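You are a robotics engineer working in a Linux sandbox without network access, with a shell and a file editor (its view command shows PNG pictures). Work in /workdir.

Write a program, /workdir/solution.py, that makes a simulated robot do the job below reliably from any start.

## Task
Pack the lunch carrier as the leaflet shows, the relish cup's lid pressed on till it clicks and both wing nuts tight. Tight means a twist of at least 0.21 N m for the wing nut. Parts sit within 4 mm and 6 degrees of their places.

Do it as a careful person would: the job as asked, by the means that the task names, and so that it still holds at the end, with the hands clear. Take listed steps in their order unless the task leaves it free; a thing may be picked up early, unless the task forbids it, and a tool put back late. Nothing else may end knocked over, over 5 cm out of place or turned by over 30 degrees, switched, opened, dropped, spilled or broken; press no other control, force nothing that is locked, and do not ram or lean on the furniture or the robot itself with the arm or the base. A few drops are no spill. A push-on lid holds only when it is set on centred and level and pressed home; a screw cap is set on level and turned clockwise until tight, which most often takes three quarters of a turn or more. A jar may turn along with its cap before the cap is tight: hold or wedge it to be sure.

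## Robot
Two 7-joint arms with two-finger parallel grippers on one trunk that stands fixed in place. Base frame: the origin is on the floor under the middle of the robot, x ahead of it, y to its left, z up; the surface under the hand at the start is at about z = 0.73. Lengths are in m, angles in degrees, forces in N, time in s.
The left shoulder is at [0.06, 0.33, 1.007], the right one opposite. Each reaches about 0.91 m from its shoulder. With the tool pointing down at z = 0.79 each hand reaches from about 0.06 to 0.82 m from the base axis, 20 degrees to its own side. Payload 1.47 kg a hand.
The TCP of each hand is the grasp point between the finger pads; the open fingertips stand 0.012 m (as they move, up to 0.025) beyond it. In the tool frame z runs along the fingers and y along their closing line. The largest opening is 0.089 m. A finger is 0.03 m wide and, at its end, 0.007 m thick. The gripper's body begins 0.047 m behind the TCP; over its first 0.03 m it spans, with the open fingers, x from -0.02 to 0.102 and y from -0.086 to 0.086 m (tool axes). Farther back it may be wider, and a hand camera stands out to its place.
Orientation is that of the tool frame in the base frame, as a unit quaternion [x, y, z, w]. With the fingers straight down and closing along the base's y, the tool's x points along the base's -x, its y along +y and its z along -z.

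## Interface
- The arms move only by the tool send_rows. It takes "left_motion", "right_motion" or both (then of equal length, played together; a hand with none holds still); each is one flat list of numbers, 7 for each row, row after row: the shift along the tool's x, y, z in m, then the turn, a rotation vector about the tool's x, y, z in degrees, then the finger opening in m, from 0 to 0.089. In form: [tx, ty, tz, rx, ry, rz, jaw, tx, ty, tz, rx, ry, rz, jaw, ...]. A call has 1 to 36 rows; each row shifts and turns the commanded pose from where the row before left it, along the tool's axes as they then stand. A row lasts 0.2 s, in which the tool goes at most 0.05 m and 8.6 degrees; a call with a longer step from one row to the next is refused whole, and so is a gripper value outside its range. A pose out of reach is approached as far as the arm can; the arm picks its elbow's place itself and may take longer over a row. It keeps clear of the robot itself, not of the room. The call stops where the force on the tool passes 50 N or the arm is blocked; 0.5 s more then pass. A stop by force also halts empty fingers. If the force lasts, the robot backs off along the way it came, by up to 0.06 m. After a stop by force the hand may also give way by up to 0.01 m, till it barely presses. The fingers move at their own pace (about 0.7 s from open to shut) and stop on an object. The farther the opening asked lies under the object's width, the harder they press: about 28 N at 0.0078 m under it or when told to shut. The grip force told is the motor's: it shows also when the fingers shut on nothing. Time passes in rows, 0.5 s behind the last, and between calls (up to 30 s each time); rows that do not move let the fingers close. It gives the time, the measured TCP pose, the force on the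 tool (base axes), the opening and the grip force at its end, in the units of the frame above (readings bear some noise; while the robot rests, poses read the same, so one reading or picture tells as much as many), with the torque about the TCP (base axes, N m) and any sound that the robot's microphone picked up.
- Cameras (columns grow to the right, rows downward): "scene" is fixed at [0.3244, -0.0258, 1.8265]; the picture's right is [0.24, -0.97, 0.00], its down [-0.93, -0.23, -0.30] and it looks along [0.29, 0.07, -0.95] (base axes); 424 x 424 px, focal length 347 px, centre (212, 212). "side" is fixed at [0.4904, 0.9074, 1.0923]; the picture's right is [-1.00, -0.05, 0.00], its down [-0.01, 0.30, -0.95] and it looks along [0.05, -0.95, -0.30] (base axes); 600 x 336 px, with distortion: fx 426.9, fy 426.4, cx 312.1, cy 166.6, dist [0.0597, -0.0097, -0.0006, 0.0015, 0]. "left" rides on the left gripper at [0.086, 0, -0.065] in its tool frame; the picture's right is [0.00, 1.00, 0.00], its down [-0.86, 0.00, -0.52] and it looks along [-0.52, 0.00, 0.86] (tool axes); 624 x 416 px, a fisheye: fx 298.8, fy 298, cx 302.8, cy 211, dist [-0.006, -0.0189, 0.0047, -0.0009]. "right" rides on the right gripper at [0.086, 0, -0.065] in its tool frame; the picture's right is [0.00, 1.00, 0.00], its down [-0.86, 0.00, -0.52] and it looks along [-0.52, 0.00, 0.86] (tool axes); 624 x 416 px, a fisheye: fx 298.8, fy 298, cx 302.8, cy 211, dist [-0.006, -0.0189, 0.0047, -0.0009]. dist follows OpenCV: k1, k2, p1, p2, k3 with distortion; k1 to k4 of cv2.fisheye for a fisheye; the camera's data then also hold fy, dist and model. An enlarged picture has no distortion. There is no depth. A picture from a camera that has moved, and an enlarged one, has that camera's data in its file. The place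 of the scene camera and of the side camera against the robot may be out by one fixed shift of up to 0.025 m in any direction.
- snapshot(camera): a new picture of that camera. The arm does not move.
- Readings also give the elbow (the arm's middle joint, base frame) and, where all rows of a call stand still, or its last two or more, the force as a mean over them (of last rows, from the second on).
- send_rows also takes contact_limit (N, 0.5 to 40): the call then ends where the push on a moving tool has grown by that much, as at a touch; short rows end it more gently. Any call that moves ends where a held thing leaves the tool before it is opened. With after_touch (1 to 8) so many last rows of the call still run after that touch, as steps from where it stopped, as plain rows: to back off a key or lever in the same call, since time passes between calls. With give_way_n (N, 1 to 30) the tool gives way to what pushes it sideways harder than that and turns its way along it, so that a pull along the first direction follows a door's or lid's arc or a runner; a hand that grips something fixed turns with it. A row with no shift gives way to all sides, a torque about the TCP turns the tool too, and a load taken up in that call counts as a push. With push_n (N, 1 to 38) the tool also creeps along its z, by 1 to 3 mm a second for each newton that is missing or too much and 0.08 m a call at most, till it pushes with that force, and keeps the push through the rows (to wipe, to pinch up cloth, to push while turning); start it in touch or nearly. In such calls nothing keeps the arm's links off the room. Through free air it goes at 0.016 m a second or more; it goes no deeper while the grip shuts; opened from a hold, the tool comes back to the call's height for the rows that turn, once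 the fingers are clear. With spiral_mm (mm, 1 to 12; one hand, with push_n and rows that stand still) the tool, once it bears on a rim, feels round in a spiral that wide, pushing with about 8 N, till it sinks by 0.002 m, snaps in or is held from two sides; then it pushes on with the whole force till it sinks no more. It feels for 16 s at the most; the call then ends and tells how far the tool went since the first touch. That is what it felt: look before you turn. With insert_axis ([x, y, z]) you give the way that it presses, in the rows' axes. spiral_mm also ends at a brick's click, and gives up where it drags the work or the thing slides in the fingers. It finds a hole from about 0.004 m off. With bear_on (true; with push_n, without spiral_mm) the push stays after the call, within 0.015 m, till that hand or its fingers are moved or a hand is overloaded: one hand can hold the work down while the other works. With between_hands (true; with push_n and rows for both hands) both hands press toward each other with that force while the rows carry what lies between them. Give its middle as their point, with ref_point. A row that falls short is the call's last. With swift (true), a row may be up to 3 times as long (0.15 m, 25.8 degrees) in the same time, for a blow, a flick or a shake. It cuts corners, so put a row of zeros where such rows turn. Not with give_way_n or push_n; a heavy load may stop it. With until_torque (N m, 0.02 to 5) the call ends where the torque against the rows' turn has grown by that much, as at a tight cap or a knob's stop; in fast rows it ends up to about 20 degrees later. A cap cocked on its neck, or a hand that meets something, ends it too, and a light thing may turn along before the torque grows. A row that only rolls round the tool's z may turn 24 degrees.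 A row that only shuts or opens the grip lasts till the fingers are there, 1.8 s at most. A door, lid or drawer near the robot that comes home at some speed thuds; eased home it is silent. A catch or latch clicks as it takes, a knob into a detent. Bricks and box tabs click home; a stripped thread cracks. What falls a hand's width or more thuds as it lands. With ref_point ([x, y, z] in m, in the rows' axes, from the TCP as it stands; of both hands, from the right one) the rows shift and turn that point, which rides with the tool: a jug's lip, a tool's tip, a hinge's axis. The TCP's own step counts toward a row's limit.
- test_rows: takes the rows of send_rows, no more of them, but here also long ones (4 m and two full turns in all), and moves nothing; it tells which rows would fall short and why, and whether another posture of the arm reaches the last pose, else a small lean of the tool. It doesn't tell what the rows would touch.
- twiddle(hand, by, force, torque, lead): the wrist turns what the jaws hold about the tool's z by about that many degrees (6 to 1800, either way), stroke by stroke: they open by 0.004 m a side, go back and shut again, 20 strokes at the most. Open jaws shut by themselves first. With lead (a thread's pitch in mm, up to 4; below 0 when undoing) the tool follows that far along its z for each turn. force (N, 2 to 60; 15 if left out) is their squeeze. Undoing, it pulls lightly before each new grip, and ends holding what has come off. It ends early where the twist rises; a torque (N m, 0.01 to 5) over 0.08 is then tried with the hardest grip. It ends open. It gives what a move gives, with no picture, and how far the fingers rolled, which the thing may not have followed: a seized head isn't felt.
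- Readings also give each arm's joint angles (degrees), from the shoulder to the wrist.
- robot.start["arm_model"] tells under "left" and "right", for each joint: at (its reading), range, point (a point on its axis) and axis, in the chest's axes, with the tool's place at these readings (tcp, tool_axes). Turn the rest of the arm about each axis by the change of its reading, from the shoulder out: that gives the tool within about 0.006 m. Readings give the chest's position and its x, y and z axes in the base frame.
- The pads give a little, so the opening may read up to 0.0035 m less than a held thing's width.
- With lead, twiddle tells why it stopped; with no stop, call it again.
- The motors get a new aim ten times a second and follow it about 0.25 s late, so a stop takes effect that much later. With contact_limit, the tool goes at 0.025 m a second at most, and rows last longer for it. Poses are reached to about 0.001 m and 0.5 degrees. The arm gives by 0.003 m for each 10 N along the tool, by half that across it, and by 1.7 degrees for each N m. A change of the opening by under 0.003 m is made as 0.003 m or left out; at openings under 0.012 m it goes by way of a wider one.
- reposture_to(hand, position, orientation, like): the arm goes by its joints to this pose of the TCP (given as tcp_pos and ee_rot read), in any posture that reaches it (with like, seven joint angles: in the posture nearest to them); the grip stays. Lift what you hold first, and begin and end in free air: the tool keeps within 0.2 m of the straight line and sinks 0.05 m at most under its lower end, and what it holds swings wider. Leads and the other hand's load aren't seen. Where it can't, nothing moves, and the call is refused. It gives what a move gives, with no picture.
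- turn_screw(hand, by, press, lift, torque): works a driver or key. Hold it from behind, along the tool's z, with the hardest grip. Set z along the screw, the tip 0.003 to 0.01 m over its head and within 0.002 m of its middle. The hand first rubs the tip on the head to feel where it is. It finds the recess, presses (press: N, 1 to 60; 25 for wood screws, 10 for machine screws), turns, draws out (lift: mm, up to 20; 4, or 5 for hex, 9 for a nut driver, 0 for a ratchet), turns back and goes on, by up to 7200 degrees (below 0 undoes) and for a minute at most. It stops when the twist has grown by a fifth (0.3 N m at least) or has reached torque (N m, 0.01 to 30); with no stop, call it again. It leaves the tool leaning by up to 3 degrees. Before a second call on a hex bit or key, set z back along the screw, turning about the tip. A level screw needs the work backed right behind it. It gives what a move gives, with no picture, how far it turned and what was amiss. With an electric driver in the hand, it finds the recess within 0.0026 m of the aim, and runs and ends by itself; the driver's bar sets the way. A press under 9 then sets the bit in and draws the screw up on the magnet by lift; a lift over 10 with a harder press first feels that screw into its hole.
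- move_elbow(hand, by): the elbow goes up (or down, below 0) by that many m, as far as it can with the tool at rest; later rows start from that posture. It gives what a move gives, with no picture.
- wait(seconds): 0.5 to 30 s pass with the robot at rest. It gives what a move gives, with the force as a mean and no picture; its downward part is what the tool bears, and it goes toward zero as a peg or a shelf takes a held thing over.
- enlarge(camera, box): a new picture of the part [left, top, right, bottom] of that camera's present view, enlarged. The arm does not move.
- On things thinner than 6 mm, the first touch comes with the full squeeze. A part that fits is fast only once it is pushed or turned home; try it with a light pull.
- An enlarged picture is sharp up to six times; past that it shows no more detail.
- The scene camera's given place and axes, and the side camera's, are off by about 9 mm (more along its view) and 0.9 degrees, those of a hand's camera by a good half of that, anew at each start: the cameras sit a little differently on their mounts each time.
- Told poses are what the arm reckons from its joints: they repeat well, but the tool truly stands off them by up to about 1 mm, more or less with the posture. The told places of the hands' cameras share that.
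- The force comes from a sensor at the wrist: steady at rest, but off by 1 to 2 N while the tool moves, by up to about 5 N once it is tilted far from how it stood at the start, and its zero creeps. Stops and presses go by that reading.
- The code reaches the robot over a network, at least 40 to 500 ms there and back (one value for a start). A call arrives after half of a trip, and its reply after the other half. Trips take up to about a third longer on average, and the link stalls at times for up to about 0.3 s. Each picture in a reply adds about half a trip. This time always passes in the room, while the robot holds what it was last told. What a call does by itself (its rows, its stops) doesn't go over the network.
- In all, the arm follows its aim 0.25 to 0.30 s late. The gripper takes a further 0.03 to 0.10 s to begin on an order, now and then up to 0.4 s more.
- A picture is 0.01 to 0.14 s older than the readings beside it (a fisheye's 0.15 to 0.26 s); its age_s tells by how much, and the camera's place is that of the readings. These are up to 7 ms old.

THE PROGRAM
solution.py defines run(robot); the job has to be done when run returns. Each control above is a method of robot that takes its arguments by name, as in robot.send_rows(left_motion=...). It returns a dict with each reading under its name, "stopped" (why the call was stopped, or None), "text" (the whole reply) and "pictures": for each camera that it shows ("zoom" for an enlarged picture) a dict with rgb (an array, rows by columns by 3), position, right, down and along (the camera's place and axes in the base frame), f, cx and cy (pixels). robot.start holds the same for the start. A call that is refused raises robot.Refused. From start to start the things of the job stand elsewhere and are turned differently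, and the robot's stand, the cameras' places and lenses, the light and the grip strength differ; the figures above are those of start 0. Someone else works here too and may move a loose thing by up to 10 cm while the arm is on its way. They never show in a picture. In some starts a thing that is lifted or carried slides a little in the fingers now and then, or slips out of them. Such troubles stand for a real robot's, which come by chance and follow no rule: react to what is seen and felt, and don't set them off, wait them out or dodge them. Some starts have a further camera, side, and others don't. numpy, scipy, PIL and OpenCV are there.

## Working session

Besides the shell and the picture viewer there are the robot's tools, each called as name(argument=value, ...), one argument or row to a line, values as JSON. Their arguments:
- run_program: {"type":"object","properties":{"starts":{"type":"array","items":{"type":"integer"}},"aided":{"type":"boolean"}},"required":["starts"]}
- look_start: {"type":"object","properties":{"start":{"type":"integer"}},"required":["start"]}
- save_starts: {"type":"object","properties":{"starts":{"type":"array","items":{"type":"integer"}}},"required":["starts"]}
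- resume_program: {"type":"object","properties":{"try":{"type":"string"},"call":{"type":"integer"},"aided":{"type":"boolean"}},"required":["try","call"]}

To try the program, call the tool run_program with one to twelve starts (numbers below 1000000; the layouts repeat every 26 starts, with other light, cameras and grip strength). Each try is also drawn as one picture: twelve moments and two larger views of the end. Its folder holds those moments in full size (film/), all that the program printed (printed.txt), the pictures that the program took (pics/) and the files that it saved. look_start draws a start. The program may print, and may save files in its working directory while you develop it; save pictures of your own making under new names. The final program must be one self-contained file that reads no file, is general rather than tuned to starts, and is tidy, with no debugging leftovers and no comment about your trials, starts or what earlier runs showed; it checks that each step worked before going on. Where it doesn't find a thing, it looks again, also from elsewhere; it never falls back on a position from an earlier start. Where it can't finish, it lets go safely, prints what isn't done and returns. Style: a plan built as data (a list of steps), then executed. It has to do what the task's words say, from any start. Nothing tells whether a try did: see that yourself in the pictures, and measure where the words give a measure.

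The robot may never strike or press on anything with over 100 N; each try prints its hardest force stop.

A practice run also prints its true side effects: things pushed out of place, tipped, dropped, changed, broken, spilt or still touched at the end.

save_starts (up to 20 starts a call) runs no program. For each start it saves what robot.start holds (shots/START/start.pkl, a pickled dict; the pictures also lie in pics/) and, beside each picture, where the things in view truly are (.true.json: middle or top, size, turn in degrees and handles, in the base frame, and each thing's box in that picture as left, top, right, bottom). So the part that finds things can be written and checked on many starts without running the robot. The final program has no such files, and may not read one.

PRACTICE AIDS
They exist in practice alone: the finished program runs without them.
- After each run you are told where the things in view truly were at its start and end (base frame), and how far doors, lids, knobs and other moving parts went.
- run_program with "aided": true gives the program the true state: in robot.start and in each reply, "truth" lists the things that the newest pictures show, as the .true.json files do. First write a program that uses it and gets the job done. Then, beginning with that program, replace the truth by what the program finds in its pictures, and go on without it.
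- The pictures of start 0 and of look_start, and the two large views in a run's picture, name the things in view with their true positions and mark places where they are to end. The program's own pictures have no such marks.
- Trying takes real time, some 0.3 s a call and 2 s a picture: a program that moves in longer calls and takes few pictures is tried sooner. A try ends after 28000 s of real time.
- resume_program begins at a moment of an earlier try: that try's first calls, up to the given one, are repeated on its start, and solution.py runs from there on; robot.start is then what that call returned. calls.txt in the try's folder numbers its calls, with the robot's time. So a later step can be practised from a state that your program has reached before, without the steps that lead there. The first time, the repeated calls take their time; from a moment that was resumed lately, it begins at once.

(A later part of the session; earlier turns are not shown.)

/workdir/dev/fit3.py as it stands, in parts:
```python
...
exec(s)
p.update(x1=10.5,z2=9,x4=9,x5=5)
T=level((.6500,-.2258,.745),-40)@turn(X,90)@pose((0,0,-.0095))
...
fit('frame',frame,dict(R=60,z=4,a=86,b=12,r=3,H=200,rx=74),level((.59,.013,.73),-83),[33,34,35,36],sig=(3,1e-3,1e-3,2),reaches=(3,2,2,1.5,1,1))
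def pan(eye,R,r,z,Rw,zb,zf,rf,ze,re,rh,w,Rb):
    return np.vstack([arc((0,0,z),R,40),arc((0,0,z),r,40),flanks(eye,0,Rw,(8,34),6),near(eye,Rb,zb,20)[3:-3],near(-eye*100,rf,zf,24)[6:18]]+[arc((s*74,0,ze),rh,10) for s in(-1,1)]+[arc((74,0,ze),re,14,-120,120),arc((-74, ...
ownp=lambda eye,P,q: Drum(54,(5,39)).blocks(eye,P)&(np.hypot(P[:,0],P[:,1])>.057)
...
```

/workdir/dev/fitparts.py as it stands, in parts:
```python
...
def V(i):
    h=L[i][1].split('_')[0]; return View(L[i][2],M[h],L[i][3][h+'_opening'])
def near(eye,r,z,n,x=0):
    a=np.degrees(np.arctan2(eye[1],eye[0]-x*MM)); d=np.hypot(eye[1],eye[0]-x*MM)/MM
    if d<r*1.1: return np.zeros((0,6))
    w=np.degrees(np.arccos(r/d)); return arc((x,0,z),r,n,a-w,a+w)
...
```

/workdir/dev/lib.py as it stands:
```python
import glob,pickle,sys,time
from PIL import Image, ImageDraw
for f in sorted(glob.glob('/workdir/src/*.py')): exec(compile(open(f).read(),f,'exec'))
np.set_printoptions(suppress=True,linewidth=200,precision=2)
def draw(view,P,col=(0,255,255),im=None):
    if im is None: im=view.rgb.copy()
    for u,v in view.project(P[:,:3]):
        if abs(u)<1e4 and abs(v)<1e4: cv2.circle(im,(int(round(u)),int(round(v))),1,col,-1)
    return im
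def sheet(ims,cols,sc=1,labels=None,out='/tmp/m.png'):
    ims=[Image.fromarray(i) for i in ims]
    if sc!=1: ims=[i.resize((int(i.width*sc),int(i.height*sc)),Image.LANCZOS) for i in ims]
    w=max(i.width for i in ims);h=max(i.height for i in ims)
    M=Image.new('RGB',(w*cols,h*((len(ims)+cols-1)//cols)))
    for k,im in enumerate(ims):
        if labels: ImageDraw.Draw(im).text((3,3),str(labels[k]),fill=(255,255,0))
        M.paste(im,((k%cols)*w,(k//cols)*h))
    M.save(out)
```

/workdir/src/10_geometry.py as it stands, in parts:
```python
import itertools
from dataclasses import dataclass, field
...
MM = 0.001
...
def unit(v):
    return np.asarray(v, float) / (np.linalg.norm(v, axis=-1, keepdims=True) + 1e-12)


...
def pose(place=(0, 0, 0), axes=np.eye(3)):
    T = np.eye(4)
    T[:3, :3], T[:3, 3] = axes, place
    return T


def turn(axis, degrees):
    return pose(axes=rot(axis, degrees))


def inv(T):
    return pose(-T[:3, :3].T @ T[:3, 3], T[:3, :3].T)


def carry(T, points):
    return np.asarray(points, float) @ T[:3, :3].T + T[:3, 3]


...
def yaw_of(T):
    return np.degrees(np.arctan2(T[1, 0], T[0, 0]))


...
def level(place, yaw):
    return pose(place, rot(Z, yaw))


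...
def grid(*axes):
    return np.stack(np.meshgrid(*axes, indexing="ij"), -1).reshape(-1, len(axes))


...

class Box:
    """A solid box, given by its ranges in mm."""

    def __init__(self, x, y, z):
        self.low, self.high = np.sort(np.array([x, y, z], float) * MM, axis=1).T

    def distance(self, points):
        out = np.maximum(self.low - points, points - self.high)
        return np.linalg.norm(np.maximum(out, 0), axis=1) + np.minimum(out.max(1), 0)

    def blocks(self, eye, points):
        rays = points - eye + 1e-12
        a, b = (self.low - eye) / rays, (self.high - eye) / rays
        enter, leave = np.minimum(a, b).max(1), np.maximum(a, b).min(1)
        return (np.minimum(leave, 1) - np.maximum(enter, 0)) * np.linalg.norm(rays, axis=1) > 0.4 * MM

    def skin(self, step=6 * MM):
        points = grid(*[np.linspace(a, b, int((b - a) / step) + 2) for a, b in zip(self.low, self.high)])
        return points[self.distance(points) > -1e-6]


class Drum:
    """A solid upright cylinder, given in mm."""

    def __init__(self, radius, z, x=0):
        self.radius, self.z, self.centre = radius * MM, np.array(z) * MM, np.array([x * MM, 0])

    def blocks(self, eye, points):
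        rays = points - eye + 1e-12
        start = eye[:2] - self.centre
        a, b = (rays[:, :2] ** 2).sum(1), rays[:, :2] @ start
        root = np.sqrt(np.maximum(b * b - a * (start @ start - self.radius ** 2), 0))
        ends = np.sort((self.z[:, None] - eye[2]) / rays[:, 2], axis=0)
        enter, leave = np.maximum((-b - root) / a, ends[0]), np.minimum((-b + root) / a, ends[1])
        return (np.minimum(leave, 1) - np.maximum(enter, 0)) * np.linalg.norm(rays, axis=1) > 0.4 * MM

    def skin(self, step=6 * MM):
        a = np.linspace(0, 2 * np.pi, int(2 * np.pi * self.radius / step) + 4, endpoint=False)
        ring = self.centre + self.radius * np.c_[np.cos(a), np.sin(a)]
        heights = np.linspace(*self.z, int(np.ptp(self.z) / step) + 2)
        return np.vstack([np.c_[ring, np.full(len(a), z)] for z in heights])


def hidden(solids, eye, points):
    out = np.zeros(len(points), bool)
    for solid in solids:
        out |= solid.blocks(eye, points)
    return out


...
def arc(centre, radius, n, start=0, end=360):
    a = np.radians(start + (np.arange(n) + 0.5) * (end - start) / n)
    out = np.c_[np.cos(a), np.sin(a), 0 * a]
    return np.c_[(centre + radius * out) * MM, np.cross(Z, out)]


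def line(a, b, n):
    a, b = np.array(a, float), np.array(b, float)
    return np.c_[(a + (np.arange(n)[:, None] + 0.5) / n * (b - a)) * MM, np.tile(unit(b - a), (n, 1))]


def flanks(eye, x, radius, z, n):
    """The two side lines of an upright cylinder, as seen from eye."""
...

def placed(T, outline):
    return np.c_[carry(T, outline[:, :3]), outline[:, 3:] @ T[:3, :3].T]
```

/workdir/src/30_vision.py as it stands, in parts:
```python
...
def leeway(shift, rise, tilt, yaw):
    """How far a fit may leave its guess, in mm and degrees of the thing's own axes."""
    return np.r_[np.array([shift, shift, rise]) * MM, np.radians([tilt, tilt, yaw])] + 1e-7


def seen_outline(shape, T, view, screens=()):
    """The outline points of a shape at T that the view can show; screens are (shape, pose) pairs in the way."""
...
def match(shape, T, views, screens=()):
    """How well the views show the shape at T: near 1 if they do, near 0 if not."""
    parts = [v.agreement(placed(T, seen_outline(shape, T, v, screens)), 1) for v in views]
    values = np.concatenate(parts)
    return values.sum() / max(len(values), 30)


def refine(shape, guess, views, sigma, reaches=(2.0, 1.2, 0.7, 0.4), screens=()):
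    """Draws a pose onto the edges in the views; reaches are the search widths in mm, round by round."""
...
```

View /tmp/m.png

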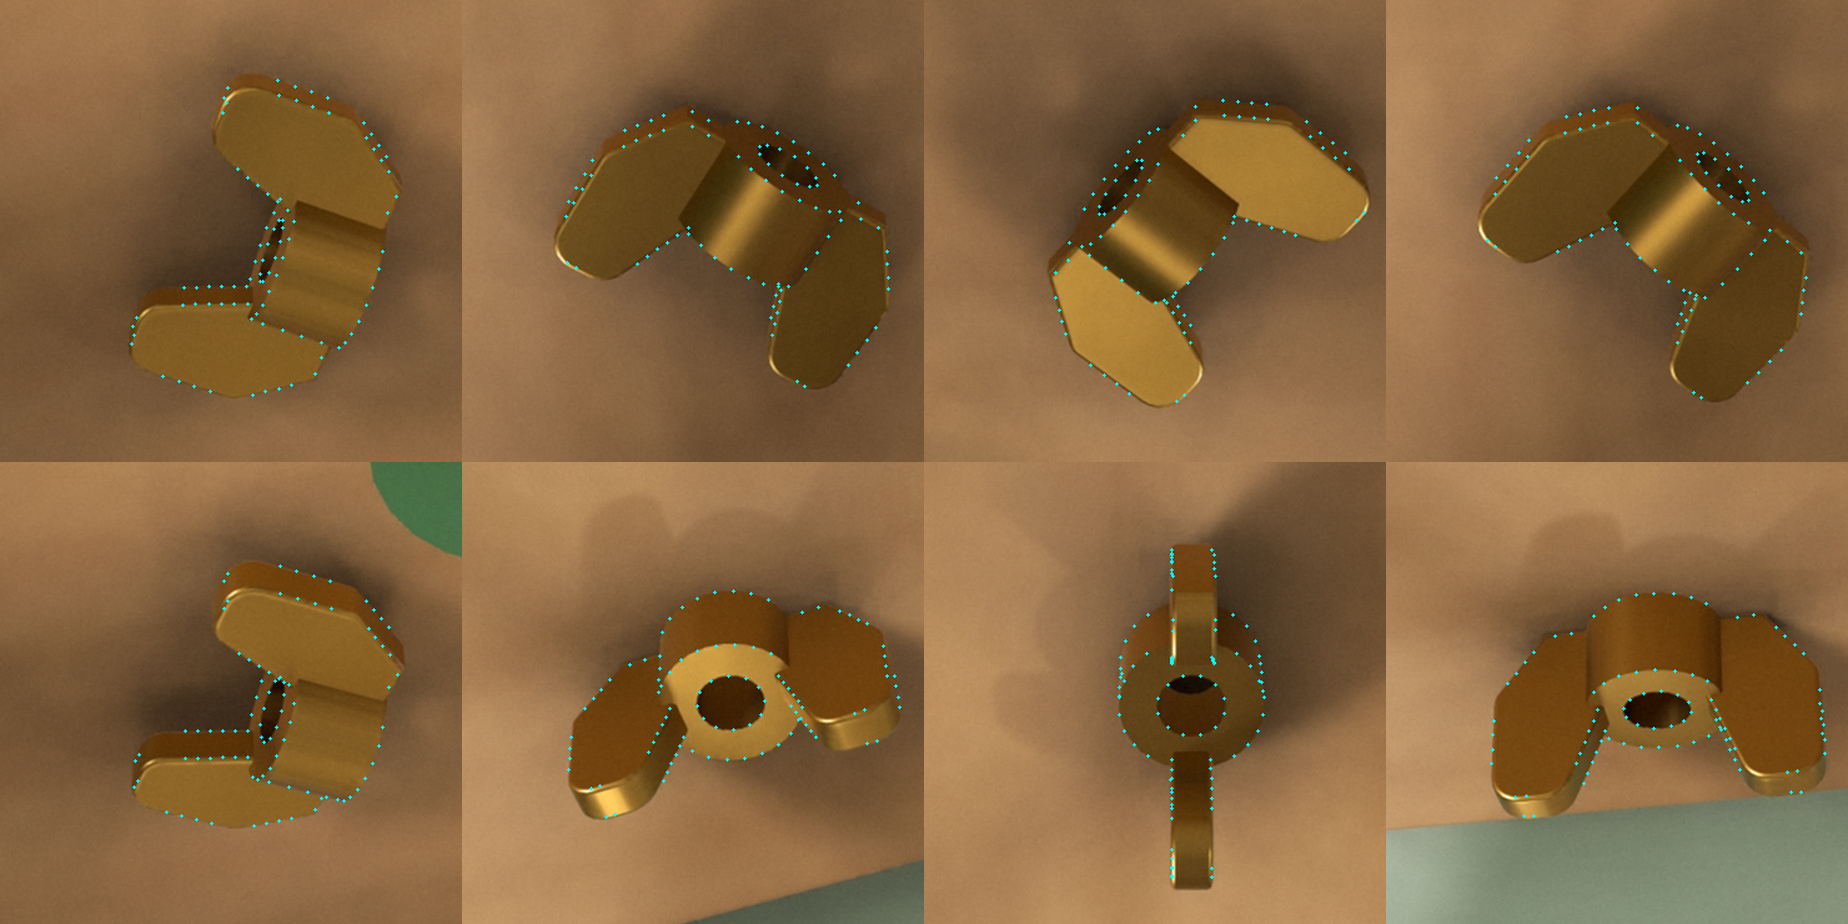

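View /tmp/b.png

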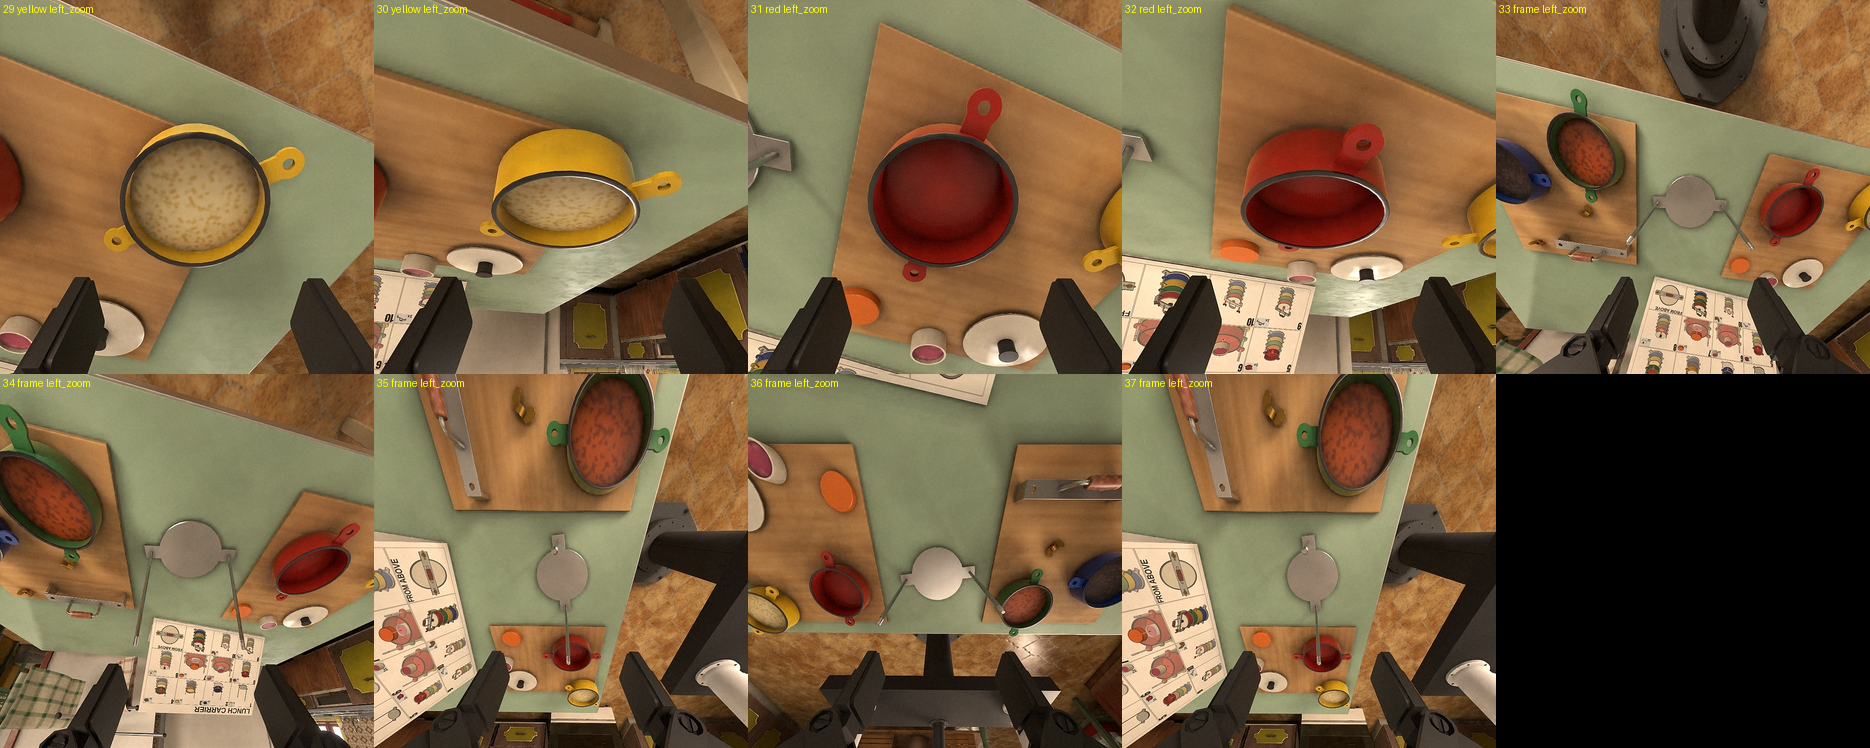

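```bash
cd /workdir; python - <<'E'
s=open('dev/fit3.py').read()
s=s.replace("near(eye,Rb,zb,20)[3:-3]","arc((0,0,zb),Rb,14,A(eye)-40,A(eye)+40)").replace("flanks(eye,0,Rw,(8,34),6),","").replace("near(-eye*100,rf,zf,24)[6:18]","arc((0,0,zf),rf,14,A(eye)+130,A(eye)+230)").replace("def pan(","A=lambda e:np.degrees(np.arctan2(e[1],e[0]))\ndef pan(")
s=s[:s.index('p.update')]+s[s.index('A=lambda'):]
open('dev/fit4.py','w').write(s)
E
python dev/fit4.py
```

```text
left 0.9903846153846154
right 0.9903846153846154
green [ 531.3 -188.5  738. ] 178.1 0.0 {'R': 56.19, 'r': 52.13, 'z': 42.7, 'Rw': 55.0, 'zb': 0.78, 'zf': 24.95, 'rf': 52.5, 'ze': 32.87, 're': 11.12, 'rh': 4.25, 'w': 8.97, 'Rb': 55.23} mad 0.35
blue [ 589.8 -349.4  738. ] 90.8 0.0 {'R': 56.33, 'r': 52.47, 'z': 41.85, 'Rw': 55.0, 'zb': 2.03, 'zf': 25.04, 'rf': 52.5, 'ze': 32.56, 're': 11.78, 'rh': 3.36, 'w': 9.63, 'Rb': 55.76} mad 0.43
yellow [510.4 428.9 738. ] 136.9 0.0 {'R': 56.24, 'r': 51.96, 'z': 40.61, 'Rw': 55.0, 'zb': 4.53, 'zf': 23.45, 'rf': 52.5, 'ze': 34.14, 're': 10.95, 'rh': 4.11, 'w': 8.68, 'Rb': 55.76} mad 0.27
red [560.7 229.9 738. ] -0.1 0.0 {'R': 56.1, 'r': 52.14, 'z': 41.51, 'Rw': 55.0, 'zb': 4.38, 'zf': 4.66, 'rf': 52.5, 'ze': 34.01, 're': 10.98, 'rh': 4.12, 'w': 8.9, 'Rb': 55.73} mad 0.2
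```

View /tmp/b.png

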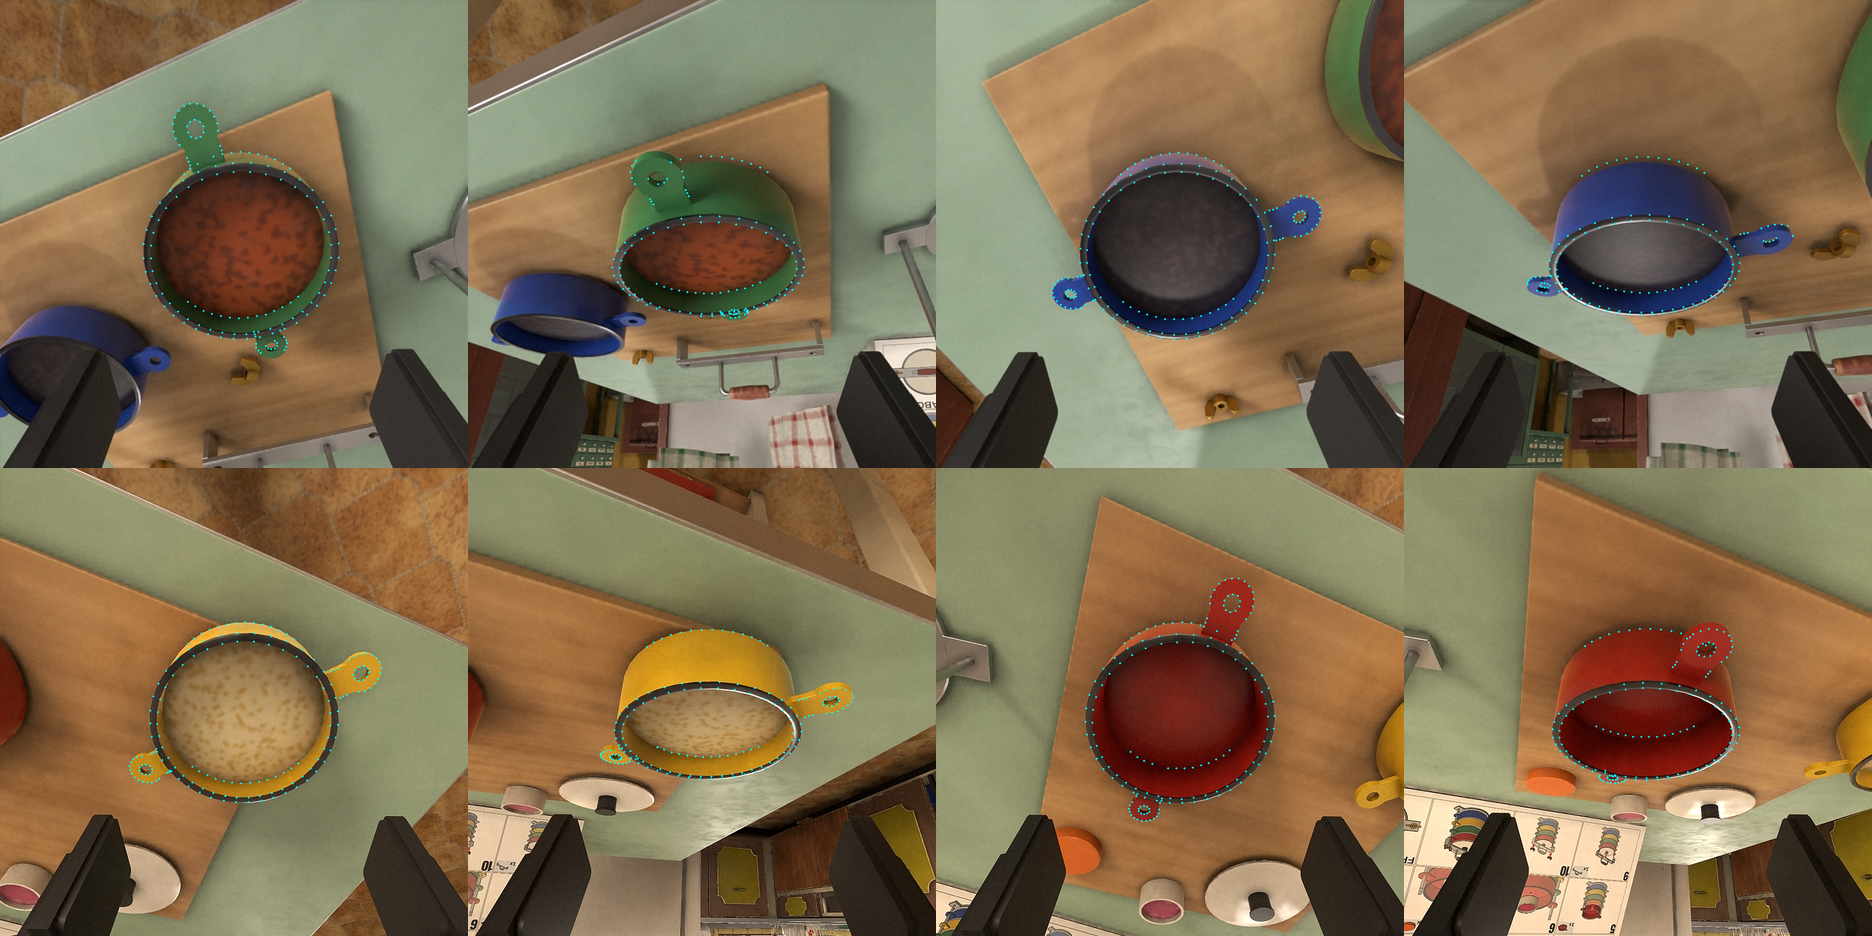

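```bash
cd /workdir; ls shots/0 shots/0/pics; cat > dev/truths.py <<'E'
import json,glob
def truth(n):
    out={}
    for f in sorted(glob.glob(f'/workdir/shots/{n}/pics/*.true.json')):
        d=json.load(open(f)); d=d if isinstance(d,list) else d.get('things',d)
        for t in d: out[(t['name'],tuple(t['centre']))]=t
    return list(out.values())
E
python - <<'E'
exec(open('/workdir/dev/truths.py').read())
import numpy as np
for n in range(26):
    T=truth(n); f=[t for t in T if t['name']=='carrier frame'][0]
    c=np.array(f['centre'][:2]); a=np.radians(f['yaw']); u=np.array([np.cos(a),np.sin(a)]); v=np.array([-u[1],u[0]])
    s=f"{n:2d} {c} yaw {f['yaw']:5.0f}"
    for nm,sh in(('L',np.array([.06,.33])),('R',np.array([.06,-.33]))):
        d=lambda p:np.linalg.norm(p-sh)
        s+=f"  {nm} centre {d(c):.3f} wall {min(d(c+.054*v),d(c-.054*v)):.3f} rods {d(c+.074*u):.3f} {d(c-.074*u):.3f}"
    print(s)
E
```

```text
shots/0:
pics
start.pkl

shots/0/pics:
000_left.json
000_left.png
000_left.true.json
000_right.json
000_right.png
000_right.true.json
000_scene.json
000_scene.png
000_scene.true.json
000_side.json
000_side.png
000_side.true.json
 0 [ 0.586 -0.031] yaw   -96  L centre 0.638 wall 0.591 rods 0.676 0.606  R centre 0.605 wall 0.562 rods 0.565 0.651
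 1 [0.572 0.125] yaw  -107  L centre 0.552 wall 0.498 rods 0.563 0.550  R centre 0.685 wall 0.658 rods 0.623 0.749
 2 [0.542 0.107] yaw   -96  L centre 0.531 wall 0.480 rods 0.559 0.512  R centre 0.651 wall 0.616 rods 0.597 0.707
 3 [ 0.535 -0.014] yaw   108  L centre 0.586 wall 0.556 rods 0.528 0.648  R centre 0.571 wall 0.519 rods 0.595 0.555
 4 [ 0.55  -0.075] yaw  -105  L centre 0.636 wall 0.587 rods 0.670 0.609  R centre 0.552 wall 0.514 rods 0.505 0.605
 5 [ 0.59 -0.08] yaw   -90  L centre 0.670 wall 0.628 rods 0.718 0.628  R centre 0.586 wall 0.538 rods 0.558 0.621
 6 [0.59  0.013] yaw   -83  L centre 0.618 wall 0.576 rods 0.666 0.575  R centre 0.631 wall 0.583 rods 0.603 0.667
 7 [ 0.555 -0.083] yaw    29  L centre 0.645 wall 0.595 rods 0.675 0.622  R centre 0.553 wall 0.554 rods 0.627 0.479
 8 [ 0.578 -0.047] yaw   -98  L centre 0.641 wall 0.594 rods 0.679 0.609  R centre 0.590 wall 0.548 rods 0.549 0.637
 9 [0.58  0.009] yaw   -75  L centre 0.611 wall 0.575 rods 0.667 0.560  R centre 0.621 wall 0.570 rods 0.602 0.648
10 [ 0.591 -0.098] yaw   -90  L centre 0.682 wall 0.641 rods 0.731 0.638  R centre 0.579 wall 0.530 rods 0.554 0.613
11 [ 0.548 -0.026] yaw   175  L centre 0.604 wall 0.578 rods 0.542 0.669  R centre 0.575 wall 0.544 rods 0.518 0.636
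12 [ 0.546 -0.044] yaw     8  L centre 0.613 wall 0.576 rods 0.667 0.564  R centre 0.564 wall 0.546 rods 0.633 0.496
13 [0.56  0.019] yaw   -11  L centre 0.589 wall 0.572 rods 0.658 0.520  R centre 0.610 wall 0.572 rods 0.663 0.561
14 [ 0.54  -0.069] yaw     3  L centre 0.624 wall 0.589 rods 0.680 0.572  R centre 0.546 wall 0.525 rods 0.614 0.481
15 [0.611 0.067] yaw   -81  L centre 0.611 wall 0.567 rods 0.655 0.572  R centre 0.679 wall 0.631 rods 0.649 0.716
16 [ 0.593 -0.028] yaw    90  L centre 0.642 wall 0.598 rods 0.604 0.686  R centre 0.613 wall 0.566 rods 0.652 0.580
17 [0.541 0.061] yaw   178  L centre 0.551 wall 0.529 rods 0.486 0.618  R centre 0.620 wall 0.586 rods 0.566 0.677
18 [0.55  0.006] yaw  -155  L centre 0.587 wall 0.542 rods 0.552 0.629  R centre 0.594 wall 0.588 rods 0.521 0.667
19 [ 0.532 -0.064] yaw   100  L centre 0.615 wall 0.581 rods 0.560 0.673  R centre 0.542 wall 0.491 rods 0.571 0.522
20 [ 0.59 -0.03] yaw   -90  L centre 0.641 wall 0.597 rods 0.685 0.602  R centre 0.609 wall 0.563 rods 0.576 0.649
21 [0.578 0.003] yaw   -90  L centre 0.613 wall 0.568 rods 0.655 0.576  R centre 0.616 wall 0.571 rods 0.579 0.659
22 [0.535 0.011] yaw   -66  L centre 0.572 wall 0.545 rods 0.636 0.511  R centre 0.585 wall 0.532 rods 0.574 0.604
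23 [0.553 0.109] yaw    12  L centre 0.540 wall 0.510 rods 0.602 0.482  R centre 0.660 wall 0.635 rods 0.725 0.597
24 [0.579 0.035] yaw    -2  L centre 0.597 wall 0.574 rods 0.663 0.533  R centre 0.634 wall 0.603 rods 0.695 0.577
25 [0.543 0.086] yaw   104  L centre 0.541 wall 0.501 rods 0.496 0.592  R centre 0.637 wall 0.590 rods 0.674 0.608
```

```bash
cd /workdir; python - <<'E'
import pickle,numpy as np
exec(open('/workdir/dev/truths.py').read())
np.set_printoptions(suppress=True,precision=3,linewidth=200)
s=pickle.load(open('shots/0/start.pkl','rb'))
print([k for k in s]); print(s['arm_model']['right'])
for n in range(0,40):
    s=pickle.load(open(f'shots/{n}/start.pkl','rb'))
    lf=[t for t in truth(n) if 'leaflet' in t['name']]
    print(n,s['chest position'],np.array(s['left_tcp_pos']),s['left_joint angles'][6],np.array(s['right_tcp_pos']),s['right_joint angles'][6],[(t['centre'][:2],t['yaw']) for t in lf][:1])
E
```

```text
['stopped', 'text', 'clock', 'left_tcp_pos', 'left_ee_rot', 'left_force', 'left_wrist_torque', 'left_opening', 'left_grasp_force', 'left_joint angles', 'left_elbow', 'right_tcp_pos', 'right_ee_rot', 'right_force', 'right_wrist_torque', 'right_opening', 'right_grasp_force', 'right_joint angles', 'right_elbow', 'chest position', 'chest axes', 'pictures', 'arm_model']
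{'at': [1.17, 11.17, 29.48, 102.79, -5.87, 67.55, -147.62], 'range': [[-175.0, 175.0], [-116.0, 118.0], [-175.0, 175.0], [-3.0, 181.0], [-175.0, 175.0], [-95.0, 178.0], [-175.0, 175.0]], 'point': [[0.06, -0.33, 0.0], [0.06, -0.33, 0.0], [0.1167, -0.3288, 0.2875], [0.161, -0.3021, 0.2786], [0.4573, -0.1232, 0.2192], [0.4573, -0.1232, 0.2192], [0.5214, -0.0823, 0.1222]], 'axis': [[0.0, 0.0, 1.0], [-0.0205, 0.9998, 0.0], [0.1936, 0.004, 0.9811], [-0.5006, 0.8604, 0.0953], [0.78, 0.496, -0.3816], [-0.5364, 0.844, 0.0007], [-0.0001, 0.0008, -1.0]], 'slides': [False, False, False, False, False, False, False], 'tcp': [0.5214, -0.0822, -0.0276], 'tool_axes': [[-1.0, -0.0009, 0.0001], [-0.0009, 1.0, 0.0008], [-0.0001, 0.0008, -1.0]]}
0 [0.0003, -0.0001, 1.0068] [0.432 0.312 1.034] -159.6 [ 0.521 -0.082  0.98 ] -147.6 []
1 [-0.0001, -0.0001, 1.0069] [0.42  0.418 1.046] 145.1 [0.462 0.014 1.073] -138.2 []
2 [-0.0, 0.0001, 1.007] [0.429 0.39  1.036] 154.6 [ 0.463 -0.01   1.055] -140.3 []
3 [0.0002, 0.0003, 1.0069] [0.405 0.224 1.043] -135.3 [ 0.383 -0.077  1.064] -141.1 []
4 [0.0001, -0.0002, 1.0071] [0.432 0.166 1.032] -153.0 [ 0.442 -0.137  0.99 ] -149.7 []
5 [-0.0001, 0.0, 1.0071] [0.422 0.191 1.076] -154.7 [ 0.434 -0.16   1.07 ] -139.9 []
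6 [-0.0001, -0.0001, 1.007] [0.389 0.253 1.067] -143.7 [ 0.389 -0.047  1.077] -139.8 []
7 [0.0, 0.0, 1.0069] [0.41  0.215 1.079] -156.2 [ 0.46  -0.656  1.035] 137.6 []
8 [0.0001, -0.0002, 1.0068] [0.445 0.295 1.031] -150.9 [ 0.449 -0.114  1.032] -150.4 []
9 [-0.0001, -0.0001, 1.007] [0.517 0.411 0.986] 157.5 [ 0.46  -0.045  0.976] -144.1 []
10 [-0.0001, 0.0001, 1.0069] [0.43  0.173 1.043] -153.5 [ 0.441 -0.141  1.036] -142.0 []
11 [-0.0, -0.0, 1.0069] [0.412 0.21  1.029] -135.8 [ 0.383 -0.084  1.059] -141.0 []
12 [-0.0001, -0.0, 1.007] [0.459 0.252 1.046] -152.6 [ 0.372 -0.123  1.083] -138.6 []
13 [-0.0001, 0.0, 1.0071] [0.428 0.319 1.019] -159.5 [ 0.46  -0.055  1.004] -145.3 []
14 [-0.0, 0.0001, 1.0071] [0.428 0.175 1.056] -153.6 [ 0.446 -0.124  1.006] -150.4 []
15 [-0.0001, -0.0, 1.0069] [0.372 0.275 1.072] -152.5 [ 0.462 -0.02   0.984] -140.6 []
16 [-0.0001, 0.0, 1.007] [0.408 0.278 1.03 ] -163.5 [ 0.439 -0.148  0.999] -141.7 []
17 [-0.0001, -0.0002, 1.007] [0.387 0.254 1.085] -154.8 [ 0.456 -0.078  1.038] -147.7 []
18 [0.0, 0.0, 1.0069] [0.441 0.358 1.025] -159.6 [ 0.454 -0.092  0.976] -149.0 []
19 [0.0001, 0.0001, 1.0069] [0.401 0.232 1.061] -157.1 [ 0.449 -0.11   1.046] -150.0 []
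20 [-0.0003, 0.0001, 1.007] [0.454 0.272 1.013] -151.7 [ 0.454 -0.088  1.008] -148.6 []
21 [-0.0001, 0.0002, 1.0069] [0.434 0.319 1.028] -160.4 [ 0.519 -0.075  1.046] -147.8 []
22 [-0.0, -0.0, 1.007] [0.404 0.341 1.035] -146.3 [ 0.458 -0.067  0.992] -146.5 []
23 [0.0001, -0.0002, 1.0069] [0.373 0.382 1.07 ] 154.6 [ 0.463 -0.016  0.997] -140.8 []
24 [-0.0, 0.0001, 1.007] [0.371 0.276 1.082] -143.4 [ 0.461 -0.047  1.003] -144.4 []
25 [0.0001, 0.0, 1.0071] [0.438 0.313 1.03 ] -160.5 [ 0.39  -0.036  1.055] -138.7 []
26 [0.0, 0.0001, 1.0072] [0.431 0.315 1.034] -150.6 [ 0.484 -0.624  1.   ] 144.9 []
27 [-0.0002, 0.0, 1.007] [0.403 0.339 1.03 ] -153.8 [ 0.39  -0.038  1.047] -138.8 []
28 [-0.0, 0.0003, 1.0069] [0.437 0.485 1.054] 153.3 [0.525 0.004 1.009] -139.6 []
29 [-0.0002, -0.0, 1.0069] [0.364 0.286 1.085] -150.2 [ 0.446 -0.124  0.984] -150.7 []
30 [-0.0002, 0.0001, 1.007] [0.48  0.234 0.996] -144.9 [ 0.447 -0.121  1.034] -150.1 []
31 [-0.0, 0.0, 1.0069] [0.43  0.172 1.042] -153.3 [ 0.423 -0.188  1.082] -139.5 []
32 [-0.0, -0.0001, 1.0071] [0.492 0.407 1.006] 154.2 [ 0.386 -0.064  1.08 ] -141.1 []
33 [-0.0, 0.0, 1.0069] [0.409 0.217 1.083] -156.4 [ 0.379 -0.101  1.075] -141.0 []
34 [-0.0, 0.0, 1.0069] [0.417 0.2   1.045] -155.0 [ 0.48  -0.629  1.036] 141.4 []
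35 [-0.0001, -0.0, 1.0071] [0.374 0.273 1.084] -147.7 [ 0.387 -0.067  1.055] -141.2 []
36 [-0.0001, 0.0001, 1.007] [0.416 0.203 1.068] -155.3 [ 0.43  -0.172  1.05 ] -139.0 []
37 [-0.0, 0.0001, 1.007] [0.415 0.205 1.045] -135.9 [ 0.484 -0.102  1.054] -151.7 []
38 [0.0, -0.0, 1.0071] [0.413 0.209 1.061] -155.7 [ 0.438 -0.15   1.053] -139.9 []
39 [-0.0, 0.0002, 1.0069] [0.374 0.329 1.08 ] -138.5 [ 0.449 -0.114  1.018] -150.3 []
```

```bash
cd /workdir; python - <<'E'
s=open('src/10_geometry.py').read()
a=s.index('class Box:'); b=s.index('class Drum:')
s=s[:a]+'''class Convex:
    """A convex solid: the points with normals @ point <= offsets."""

    def __init__(self, normals, offsets):
        self.normals, self.offsets = normals, offsets

    def blocks(self, eye, points):
        rays = points - eye
        rates = rays @ self.normals.T + 1e-12
        cuts = (self.offsets - self.normals @ eye) / rates
        enter, leave = np.where(rates < 0, cuts, 0).max(1), np.where(rates > 0, cuts, 1).min(1)
        return (np.minimum(leave, 1) - np.maximum(enter, 0)) * np.linalg.norm(rays, axis=1) > 0.4 * MM


class Box(Convex):
    """A solid box, given by its ranges in mm."""

    def __init__(self, x, y, z):
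        self.low, self.high = np.sort(np.array([x, y, z], float) * MM, axis=1).T
        super().__init__(np.vstack([np.eye(3), -np.eye(3)]), np.r_[self.high, -self.low])

    def distance(self, points):
        out = np.maximum(self.low - points, points - self.high)
        return np.linalg.norm(np.maximum(out, 0), axis=1) + np.minimum(out.max(1), 0)

    def skin(self, step=6 * MM):
        points = grid(*[np.linspace(a, b, int((b - a) / step) + 2) for a, b in zip(self.low, self.high)])
        return points[self.distance(points) > -1e-6]


class Plate(Convex):
    """A convex polygon in the xz plane, with a thickness to both sides; given in mm."""

    def __init__(self, corners, half):
        self.corners = np.array([(x, y, z) for y in (-half, half) for x, z in corners]) * MM
        ring = self.corners[:len(corners)]
        normals = unit(np.cross(np.roll(ring, -1, 0) - ring, Y))
        normals *= np.sign(((ring - ring.mean(0)) * normals).sum(1))[:, None]
        super().__init__(np.vstack([normals, Y, -Y]), np.r_[(normals * ring).sum(1), half * MM, half * MM])

    def skin(self):
        return self.corners


'''+s[b:]
s=s.replace('''def placed(T, outline):''','''def near_arc(eye, radius, z, n):
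    """The part of a circle round the z axis that faces the eye."""
    far = np.hypot(*eye[:2]) / MM
    if far < 1.15 * radius:
        return np.zeros((0, 6))
    middle, half = np.degrees(np.arctan2(eye[1], eye[0])), np.degrees(np.arccos(radius / far))
    return arc((0, 0, z), radius, n, middle - half, middle + half)


def placed(T, outline):''')
open('src/10_geometry.py','w').write(s)
E
cat > src/25_parts.py <<'E'


# ---------------------------------------------------------------- the parts (own axes: z up from the foot, in mm)

SIDES = (-1, 1)
ROD_X, ROD_TOP = 74, 200


class Shape:
    """What a part looks like. plan is a flat outline by which it is searched for, period its symmetry in degrees
    (0 if it is round), patch some points of its own colour."""

    period, colour, solids = 180, None, []

    def edges(self, eye):
        return self.plan

    def outline(self, eye):
        edges = self.edges(eye)
        return edges[~hidden(self.solids, eye, edges[:, :3])]

    @functools.cached_property
    def skin(self):
        return np.vstack([solid.skin() for solid in self.solids])


class Rods(Shape):
    """The frame's two rods, from a height upward."""

    name = "rods"

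    def __init__(self, foot):
        self.foot = foot
        self.solids = [Drum(2.7, (0, ROD_TOP - 0.3), s * ROD_X) for s in SIDES]

    def edges(self, eye):
        return np.vstack([part for s in SIDES for part in (
            arc((s * ROD_X, 0, ROD_TOP - 0.4), 2.7, 16),
            flanks(eye, s * ROD_X, 2.95, (self.foot, ROD_TOP - 2), int((ROD_TOP - self.foot) / 12) + 6))])


class Frame(Rods):
    name = "frame"
    plan = np.vstack([arc((0, 0, 3), 60, 20, a, a + 140) for a in (20, 200)]
                     + [line((s * 62, t * 13, 3), (s * 85, t * 13, 3), 6) for s in SIDES for t in SIDES]
                     + [line((s * 86, -11, 3), (s * 86, 11, 3), 6) for s in SIDES])

    def __init__(self):
        super().__init__(foot=15)
        self.solids += [Drum(59.5, (0, 2.5)), Box((-85.5, 85.5), (-12.5, 12.5), (0, 2.5))]

    def edges(self, eye):
        return np.vstack([self.plan, super().edges(eye)])


class Pan(Shape):
    plan = np.vstack([arc((0, 0, 41), 56.1, 44), arc((0, 0, 41), 52.1, 44)]
                     + [arc((s * ROD_X, 0, 34), 4.12, 12) for s in SIDES]
                     + [arc((s * ROD_X, 0, 34), 10.97, 16, 90 * (1 - s) - 115, 90 * (1 - s) + 115) for s in SIDES]
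                     + [line((s * 58, t * 8.9, 34), (s * 66, t * 8.9, 34), 3) for s in SIDES for t in SIDES])
    patch = np.vstack([arc((s * ROD_X, 0, 34), 7.5, 12) for s in SIDES])[:, :3]
    solids = ([Drum(55.6, (4, 40.7)), Drum(51, (0, 4))] + [Drum(10.7, (28, 33.8), s * ROD_X) for s in SIDES]
              + [Box((-70, 70), (-8.7, 8.7), (28, 33.8))])

    def __init__(self, name, colour):
        self.name, self.colour = name, colour

    def edges(self, eye):
        return np.vstack([self.plan, flanks(eye, 0, 55.7, (8, 26), 4), near_arc(eye, 55.7, 4.4, 12)])


class Cup(Shape):
    name, period, colour = "relish cup", 0, (150, 50, 80)
    plan = np.vstack([arc((0, 0, 24), 22.95, 32), arc((0, 0, 24), 20.4, 32)])
    patch = arc((0, 0, 20), 9, 16)[:, :3]
    solids = [Drum(22.8, (1, 23.8))]

    def edges(self, eye):
        return np.vstack([self.plan, flanks(eye, 0, 23, (4, 22), 6), near_arc(eye, 23, 2, 16)])


class CupLid(Shape):
    name, period, colour = "relish cup lid", 0, (210, 95, 30)
    plan = arc((0, 0, 11.1), 26.45, 48)
    patch = arc((0, 0, 12), 14, 16)[:, :3]
    solids = [Drum(26.2, (0, 10.9))]

    def edges(self, eye):
        return np.vstack([self.plan, flanks(eye, 0, 26.5, (1, 10), 4), near_arc(eye, 26.5, 0, 20)])


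class PanLid(Shape):
    name, period, colour = "pan lid", 0, (200, 190, 170)
    plan = arc((0, 0, 7.9), 55.9, 64)
    patch = arc((0, 0, 8), 38, 24)[:, :3]
    solids = [Drum(55.5, (4, 7.7)), Drum(51, (0, 4)), Drum(10.5, (8, 24)), Drum(12.2, (24, 26.8))]

    def edges(self, eye):
        return np.vstack([self.plan, arc((0, 0, 27), 12.4, 24), flanks(eye, 0, 10.7, (10, 22), 4),
                          near_arc(eye, 10.7, 8.7, 12)])


class Handle(Shape):
    name, colour = "handle", (140, 75, 55)
    plan = np.vstack([line((-84, s * 12, 35), (84, s * 12, 35), 28) for s in SIDES]
                     + [line((s * 85.9, -11, 35), (s * 85.9, 11, 35), 8) for s in SIDES]
                     + [arc((s * ROD_X, 0, 35), 4, 16) for s in SIDES])
    patch = line((-16, 0, 73), (16, 0, 73), 12)[:, :3]
    solids = ([Box((-85.7, 85.7), (-11.8, 11.8), (31, 34.8)), Box((-22, 22), (-6, 6), (66, 78)),
               Box((-32, 32), (-2.5, 2.5), (69, 75))]
              + [Box((s * 81, s * 85.7), (-11.8, 11.8), (0, 31)) for s in SIDES]
              + [Drum(2.6, (35, 70), s * 30) for s in SIDES])

    def edges(self, eye):
        to = eye / MM - (0, 0, 72)
        angles = np.arctan2(to[2], to[1]) + np.array(SIDES) * np.arccos(min(1, 7.4 / np.hypot(*to[1:])))
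        wood = [line((-12, y, 72 + z), (12, y, 72 + z), 8) for y, z in 7.4 * np.c_[np.cos(angles), np.sin(angles)]]
        return np.vstack([self.plan] + wood + [flanks(eye, s * 30, 2.9, (42, 62), 4) for s in SIDES])


class Nut(Shape):
    name, colour = "wing nut", (145, 105, 35)
    wing = [(4.6, 0.3), (11, 0.3), (16, 7.1), (16, 16.3), (14.3, 18.7), (10.8, 18.7), (8.3, 17.1), (4.6, 7.6)]
    patch = grid([-13, -11, -9, 9, 11, 13], [0], [7, 10, 13]) * MM

    def __init__(self):
        self.solids = [Drum(6.85, (0.1, 8.9))] + [Plate([(s * x * 0.99, z) for x, z in self.wing], 1.75) for s in SIDES]
        self.fixed = np.vstack(
            [arc((0, 0, z), 7, 8, a, a + 130) for z in (0, 9) for a in (25, 205)]
            + [line((s * a[0], y, a[1]), (s * b[0], y, b[1]), n) for s in SIDES for y in (-1.88, 1.88)
               for a, b, n in zip(self.wing, self.wing[1:], (2, 5, 6, 1, 2, 1, 6))]
            + [line((s * 6.75, y, 1), (s * 6.75, y, 8), 3) for s in SIDES for y in (-1.95, 1.95)])

    def edges(self, eye):
        return np.vstack([self.fixed, flanks(eye, 0, 7, (0.5, 8.5), 4)] + [arc((0, 0, z), 3.27, 12) for z in (0, 9)])


FRAME, CUP, CUP_LID, PAN_LID, HANDLE, NUT = Frame(), Cup(), CupLid(), PanLid(), Handle(), Nut()
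BLUE, YELLOW = Pan("blue pan", (40, 60, 140)), Pan("yellow pan", (215, 165, 35))
GREEN, RED = Pan("green pan", (60, 120, 70)), Pan("red pan", (160, 40, 35))
E
sed -i 's/^import itertools/import functools\nimport itertools/' src/10_geometry.py
cat > /tmp/t.py <<'E'
__name__='x'
exec(open('/workdir/dev/fitparts.py').read())
ims=[]
for sh,T,ids in((NUT,level((.6500,-.2258,.745),-40)@turn(X,90)@pose((0,0,-.0095)),[4,5,8]),(NUT,level((.7612,-.365,.738),-90),[9,10]),(HANDLE,level((.735,-.21,.738),-90),[12,14]),(GREEN,level((.53,-.188,.738),178),[16]),(BLUE,level((.588,-.349,.738),91),[18]),(YELLOW,level((.51,.429,.738),137),[29,30]),(RED,level((.56,.23,.738),0),[31]),(CUP,level((.77,.29,.738),0),[20,22]),(CUP_LID,level((.735,.188,.738),0),[23,25]),(PAN_LID,level((.733,.385,.738),0),[26,28]),(FRAME,level((.59,.013,.73),-83),[33,36])):
    for i in ids:
        v=V(i); t=time.time(); A=refine(sh,T,[v],leeway(3,3,3,4 if sh.period else 0))
        print(sh.name,i,(A[:3,3]*1000).round(1),(inv(T)@A)[:3,2].round(3),round(yaw_of(A),1),round(match(sh,A,[v]),2),v.colour(carry(A,sh.patch)) if sh.colour else None,round(time.time()-t,2))
        ims.append(draw(v,placed(A,seen_outline(sh,A,v))))
sheet(ims,5,.6)
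E
python /tmp/t.py
```

```text
left 0.9903846153846154
right 0.9903846153846154
wing nut 4 [ 656.5 -218.2  745.2] [-0.01  0.    1.  ] -40.3 0.77 [128.   91.5  34.5] 0.04
wing nut 5 [ 656.7 -218.2  744.9] [-0.01 -0.    1.  ] -40.5 0.74 [90.5 64.  23. ] 0.04
wing nut 8 [ 656.5 -218.   745.6] [-0.01 -0.    1.  ] -40.5 0.83 [140.  100.   37.5] 0.04
wing nut 9 [ 761.3 -365.3  737.9] [ 0.   -0.01  1.  ] -90.1 0.83 [111.   64.5  13. ] 0.04
wing nut 10 [ 761.1 -365.4  738.4] [-0. -0.  1.] -89.8 0.78 [108.5  69.   20.5] 0.04
handle 12 [ 736.6 -210.2  737.7] [-0.01 -0.01  1.  ] -90.3 0.76 [137.5  82.5  65. ] 0.04
handle 14 [ 736.3 -209.5  739.4] [ 0.02 -0.01  1.  ] -90.0 0.85 [110.  66.  51.] 0.04
green pan 16 [ 531.3 -188.2  739.8] [-0. -0.  1.] 177.9 0.88 [ 67.  108.5  66.5] 0.04
blue pan 18 [ 589.5 -349.4  739.4] [-0.  0.  1.] 90.9 0.88 [ 49.5  70.  142. ] 0.04
yellow pan 29 [510.1 428.8 738.1] [-0.   -0.01  1.  ] 136.9 0.9 [198.5 142.5  31.5] 0.04
yellow pan 30 [510.2 428.3 738.3] [-0. -0.  1.] 136.9 0.87 [202. 147.  43.] 0.04
red pan 31 [560.4 230.  738.5] [ 0.01 -0.    1.  ] -0.1 0.9 [145.  37.  26.] 0.04
relish cup 20 [770.3 289.8 737.3] [ 0. -0.  1.] 0.0 0.94 [140.5  58.   64.5] 0.04
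relish cup 22 [770.2 289.5 736.8] [0. 0. 1.] -0.0 0.94 [141.   57.5  64.5] 0.04
relish cup lid 23 [735.6 188.  737.2] [ 0.   -0.01  1.  ] 0.0 0.87 [198.5  90.   34. ] 0.04
relish cup lid 25 [735.4 187.8 736.7] [-0.  0.  1.] 0.0 0.86 [199.   89.5  32. ] 0.04
pan lid 26 [733.  385.  737.2] [ 0. -0.  1.] 0.0 0.94 [213.5 183.  150.5] 0.04
pan lid 28 [733.4 384.6 737.1] [0. 0. 1.] -0.0 0.96 [200.  172.5 141.5] 0.04
frame 33 [591.2  13.7 728.6] [ 0. -0.  1.] -82.8 0.61 None 0.04
frame 36 [592.7  13.1 729.2] [-0. -0.  1.] -82.8 0.73 None 0.04
```

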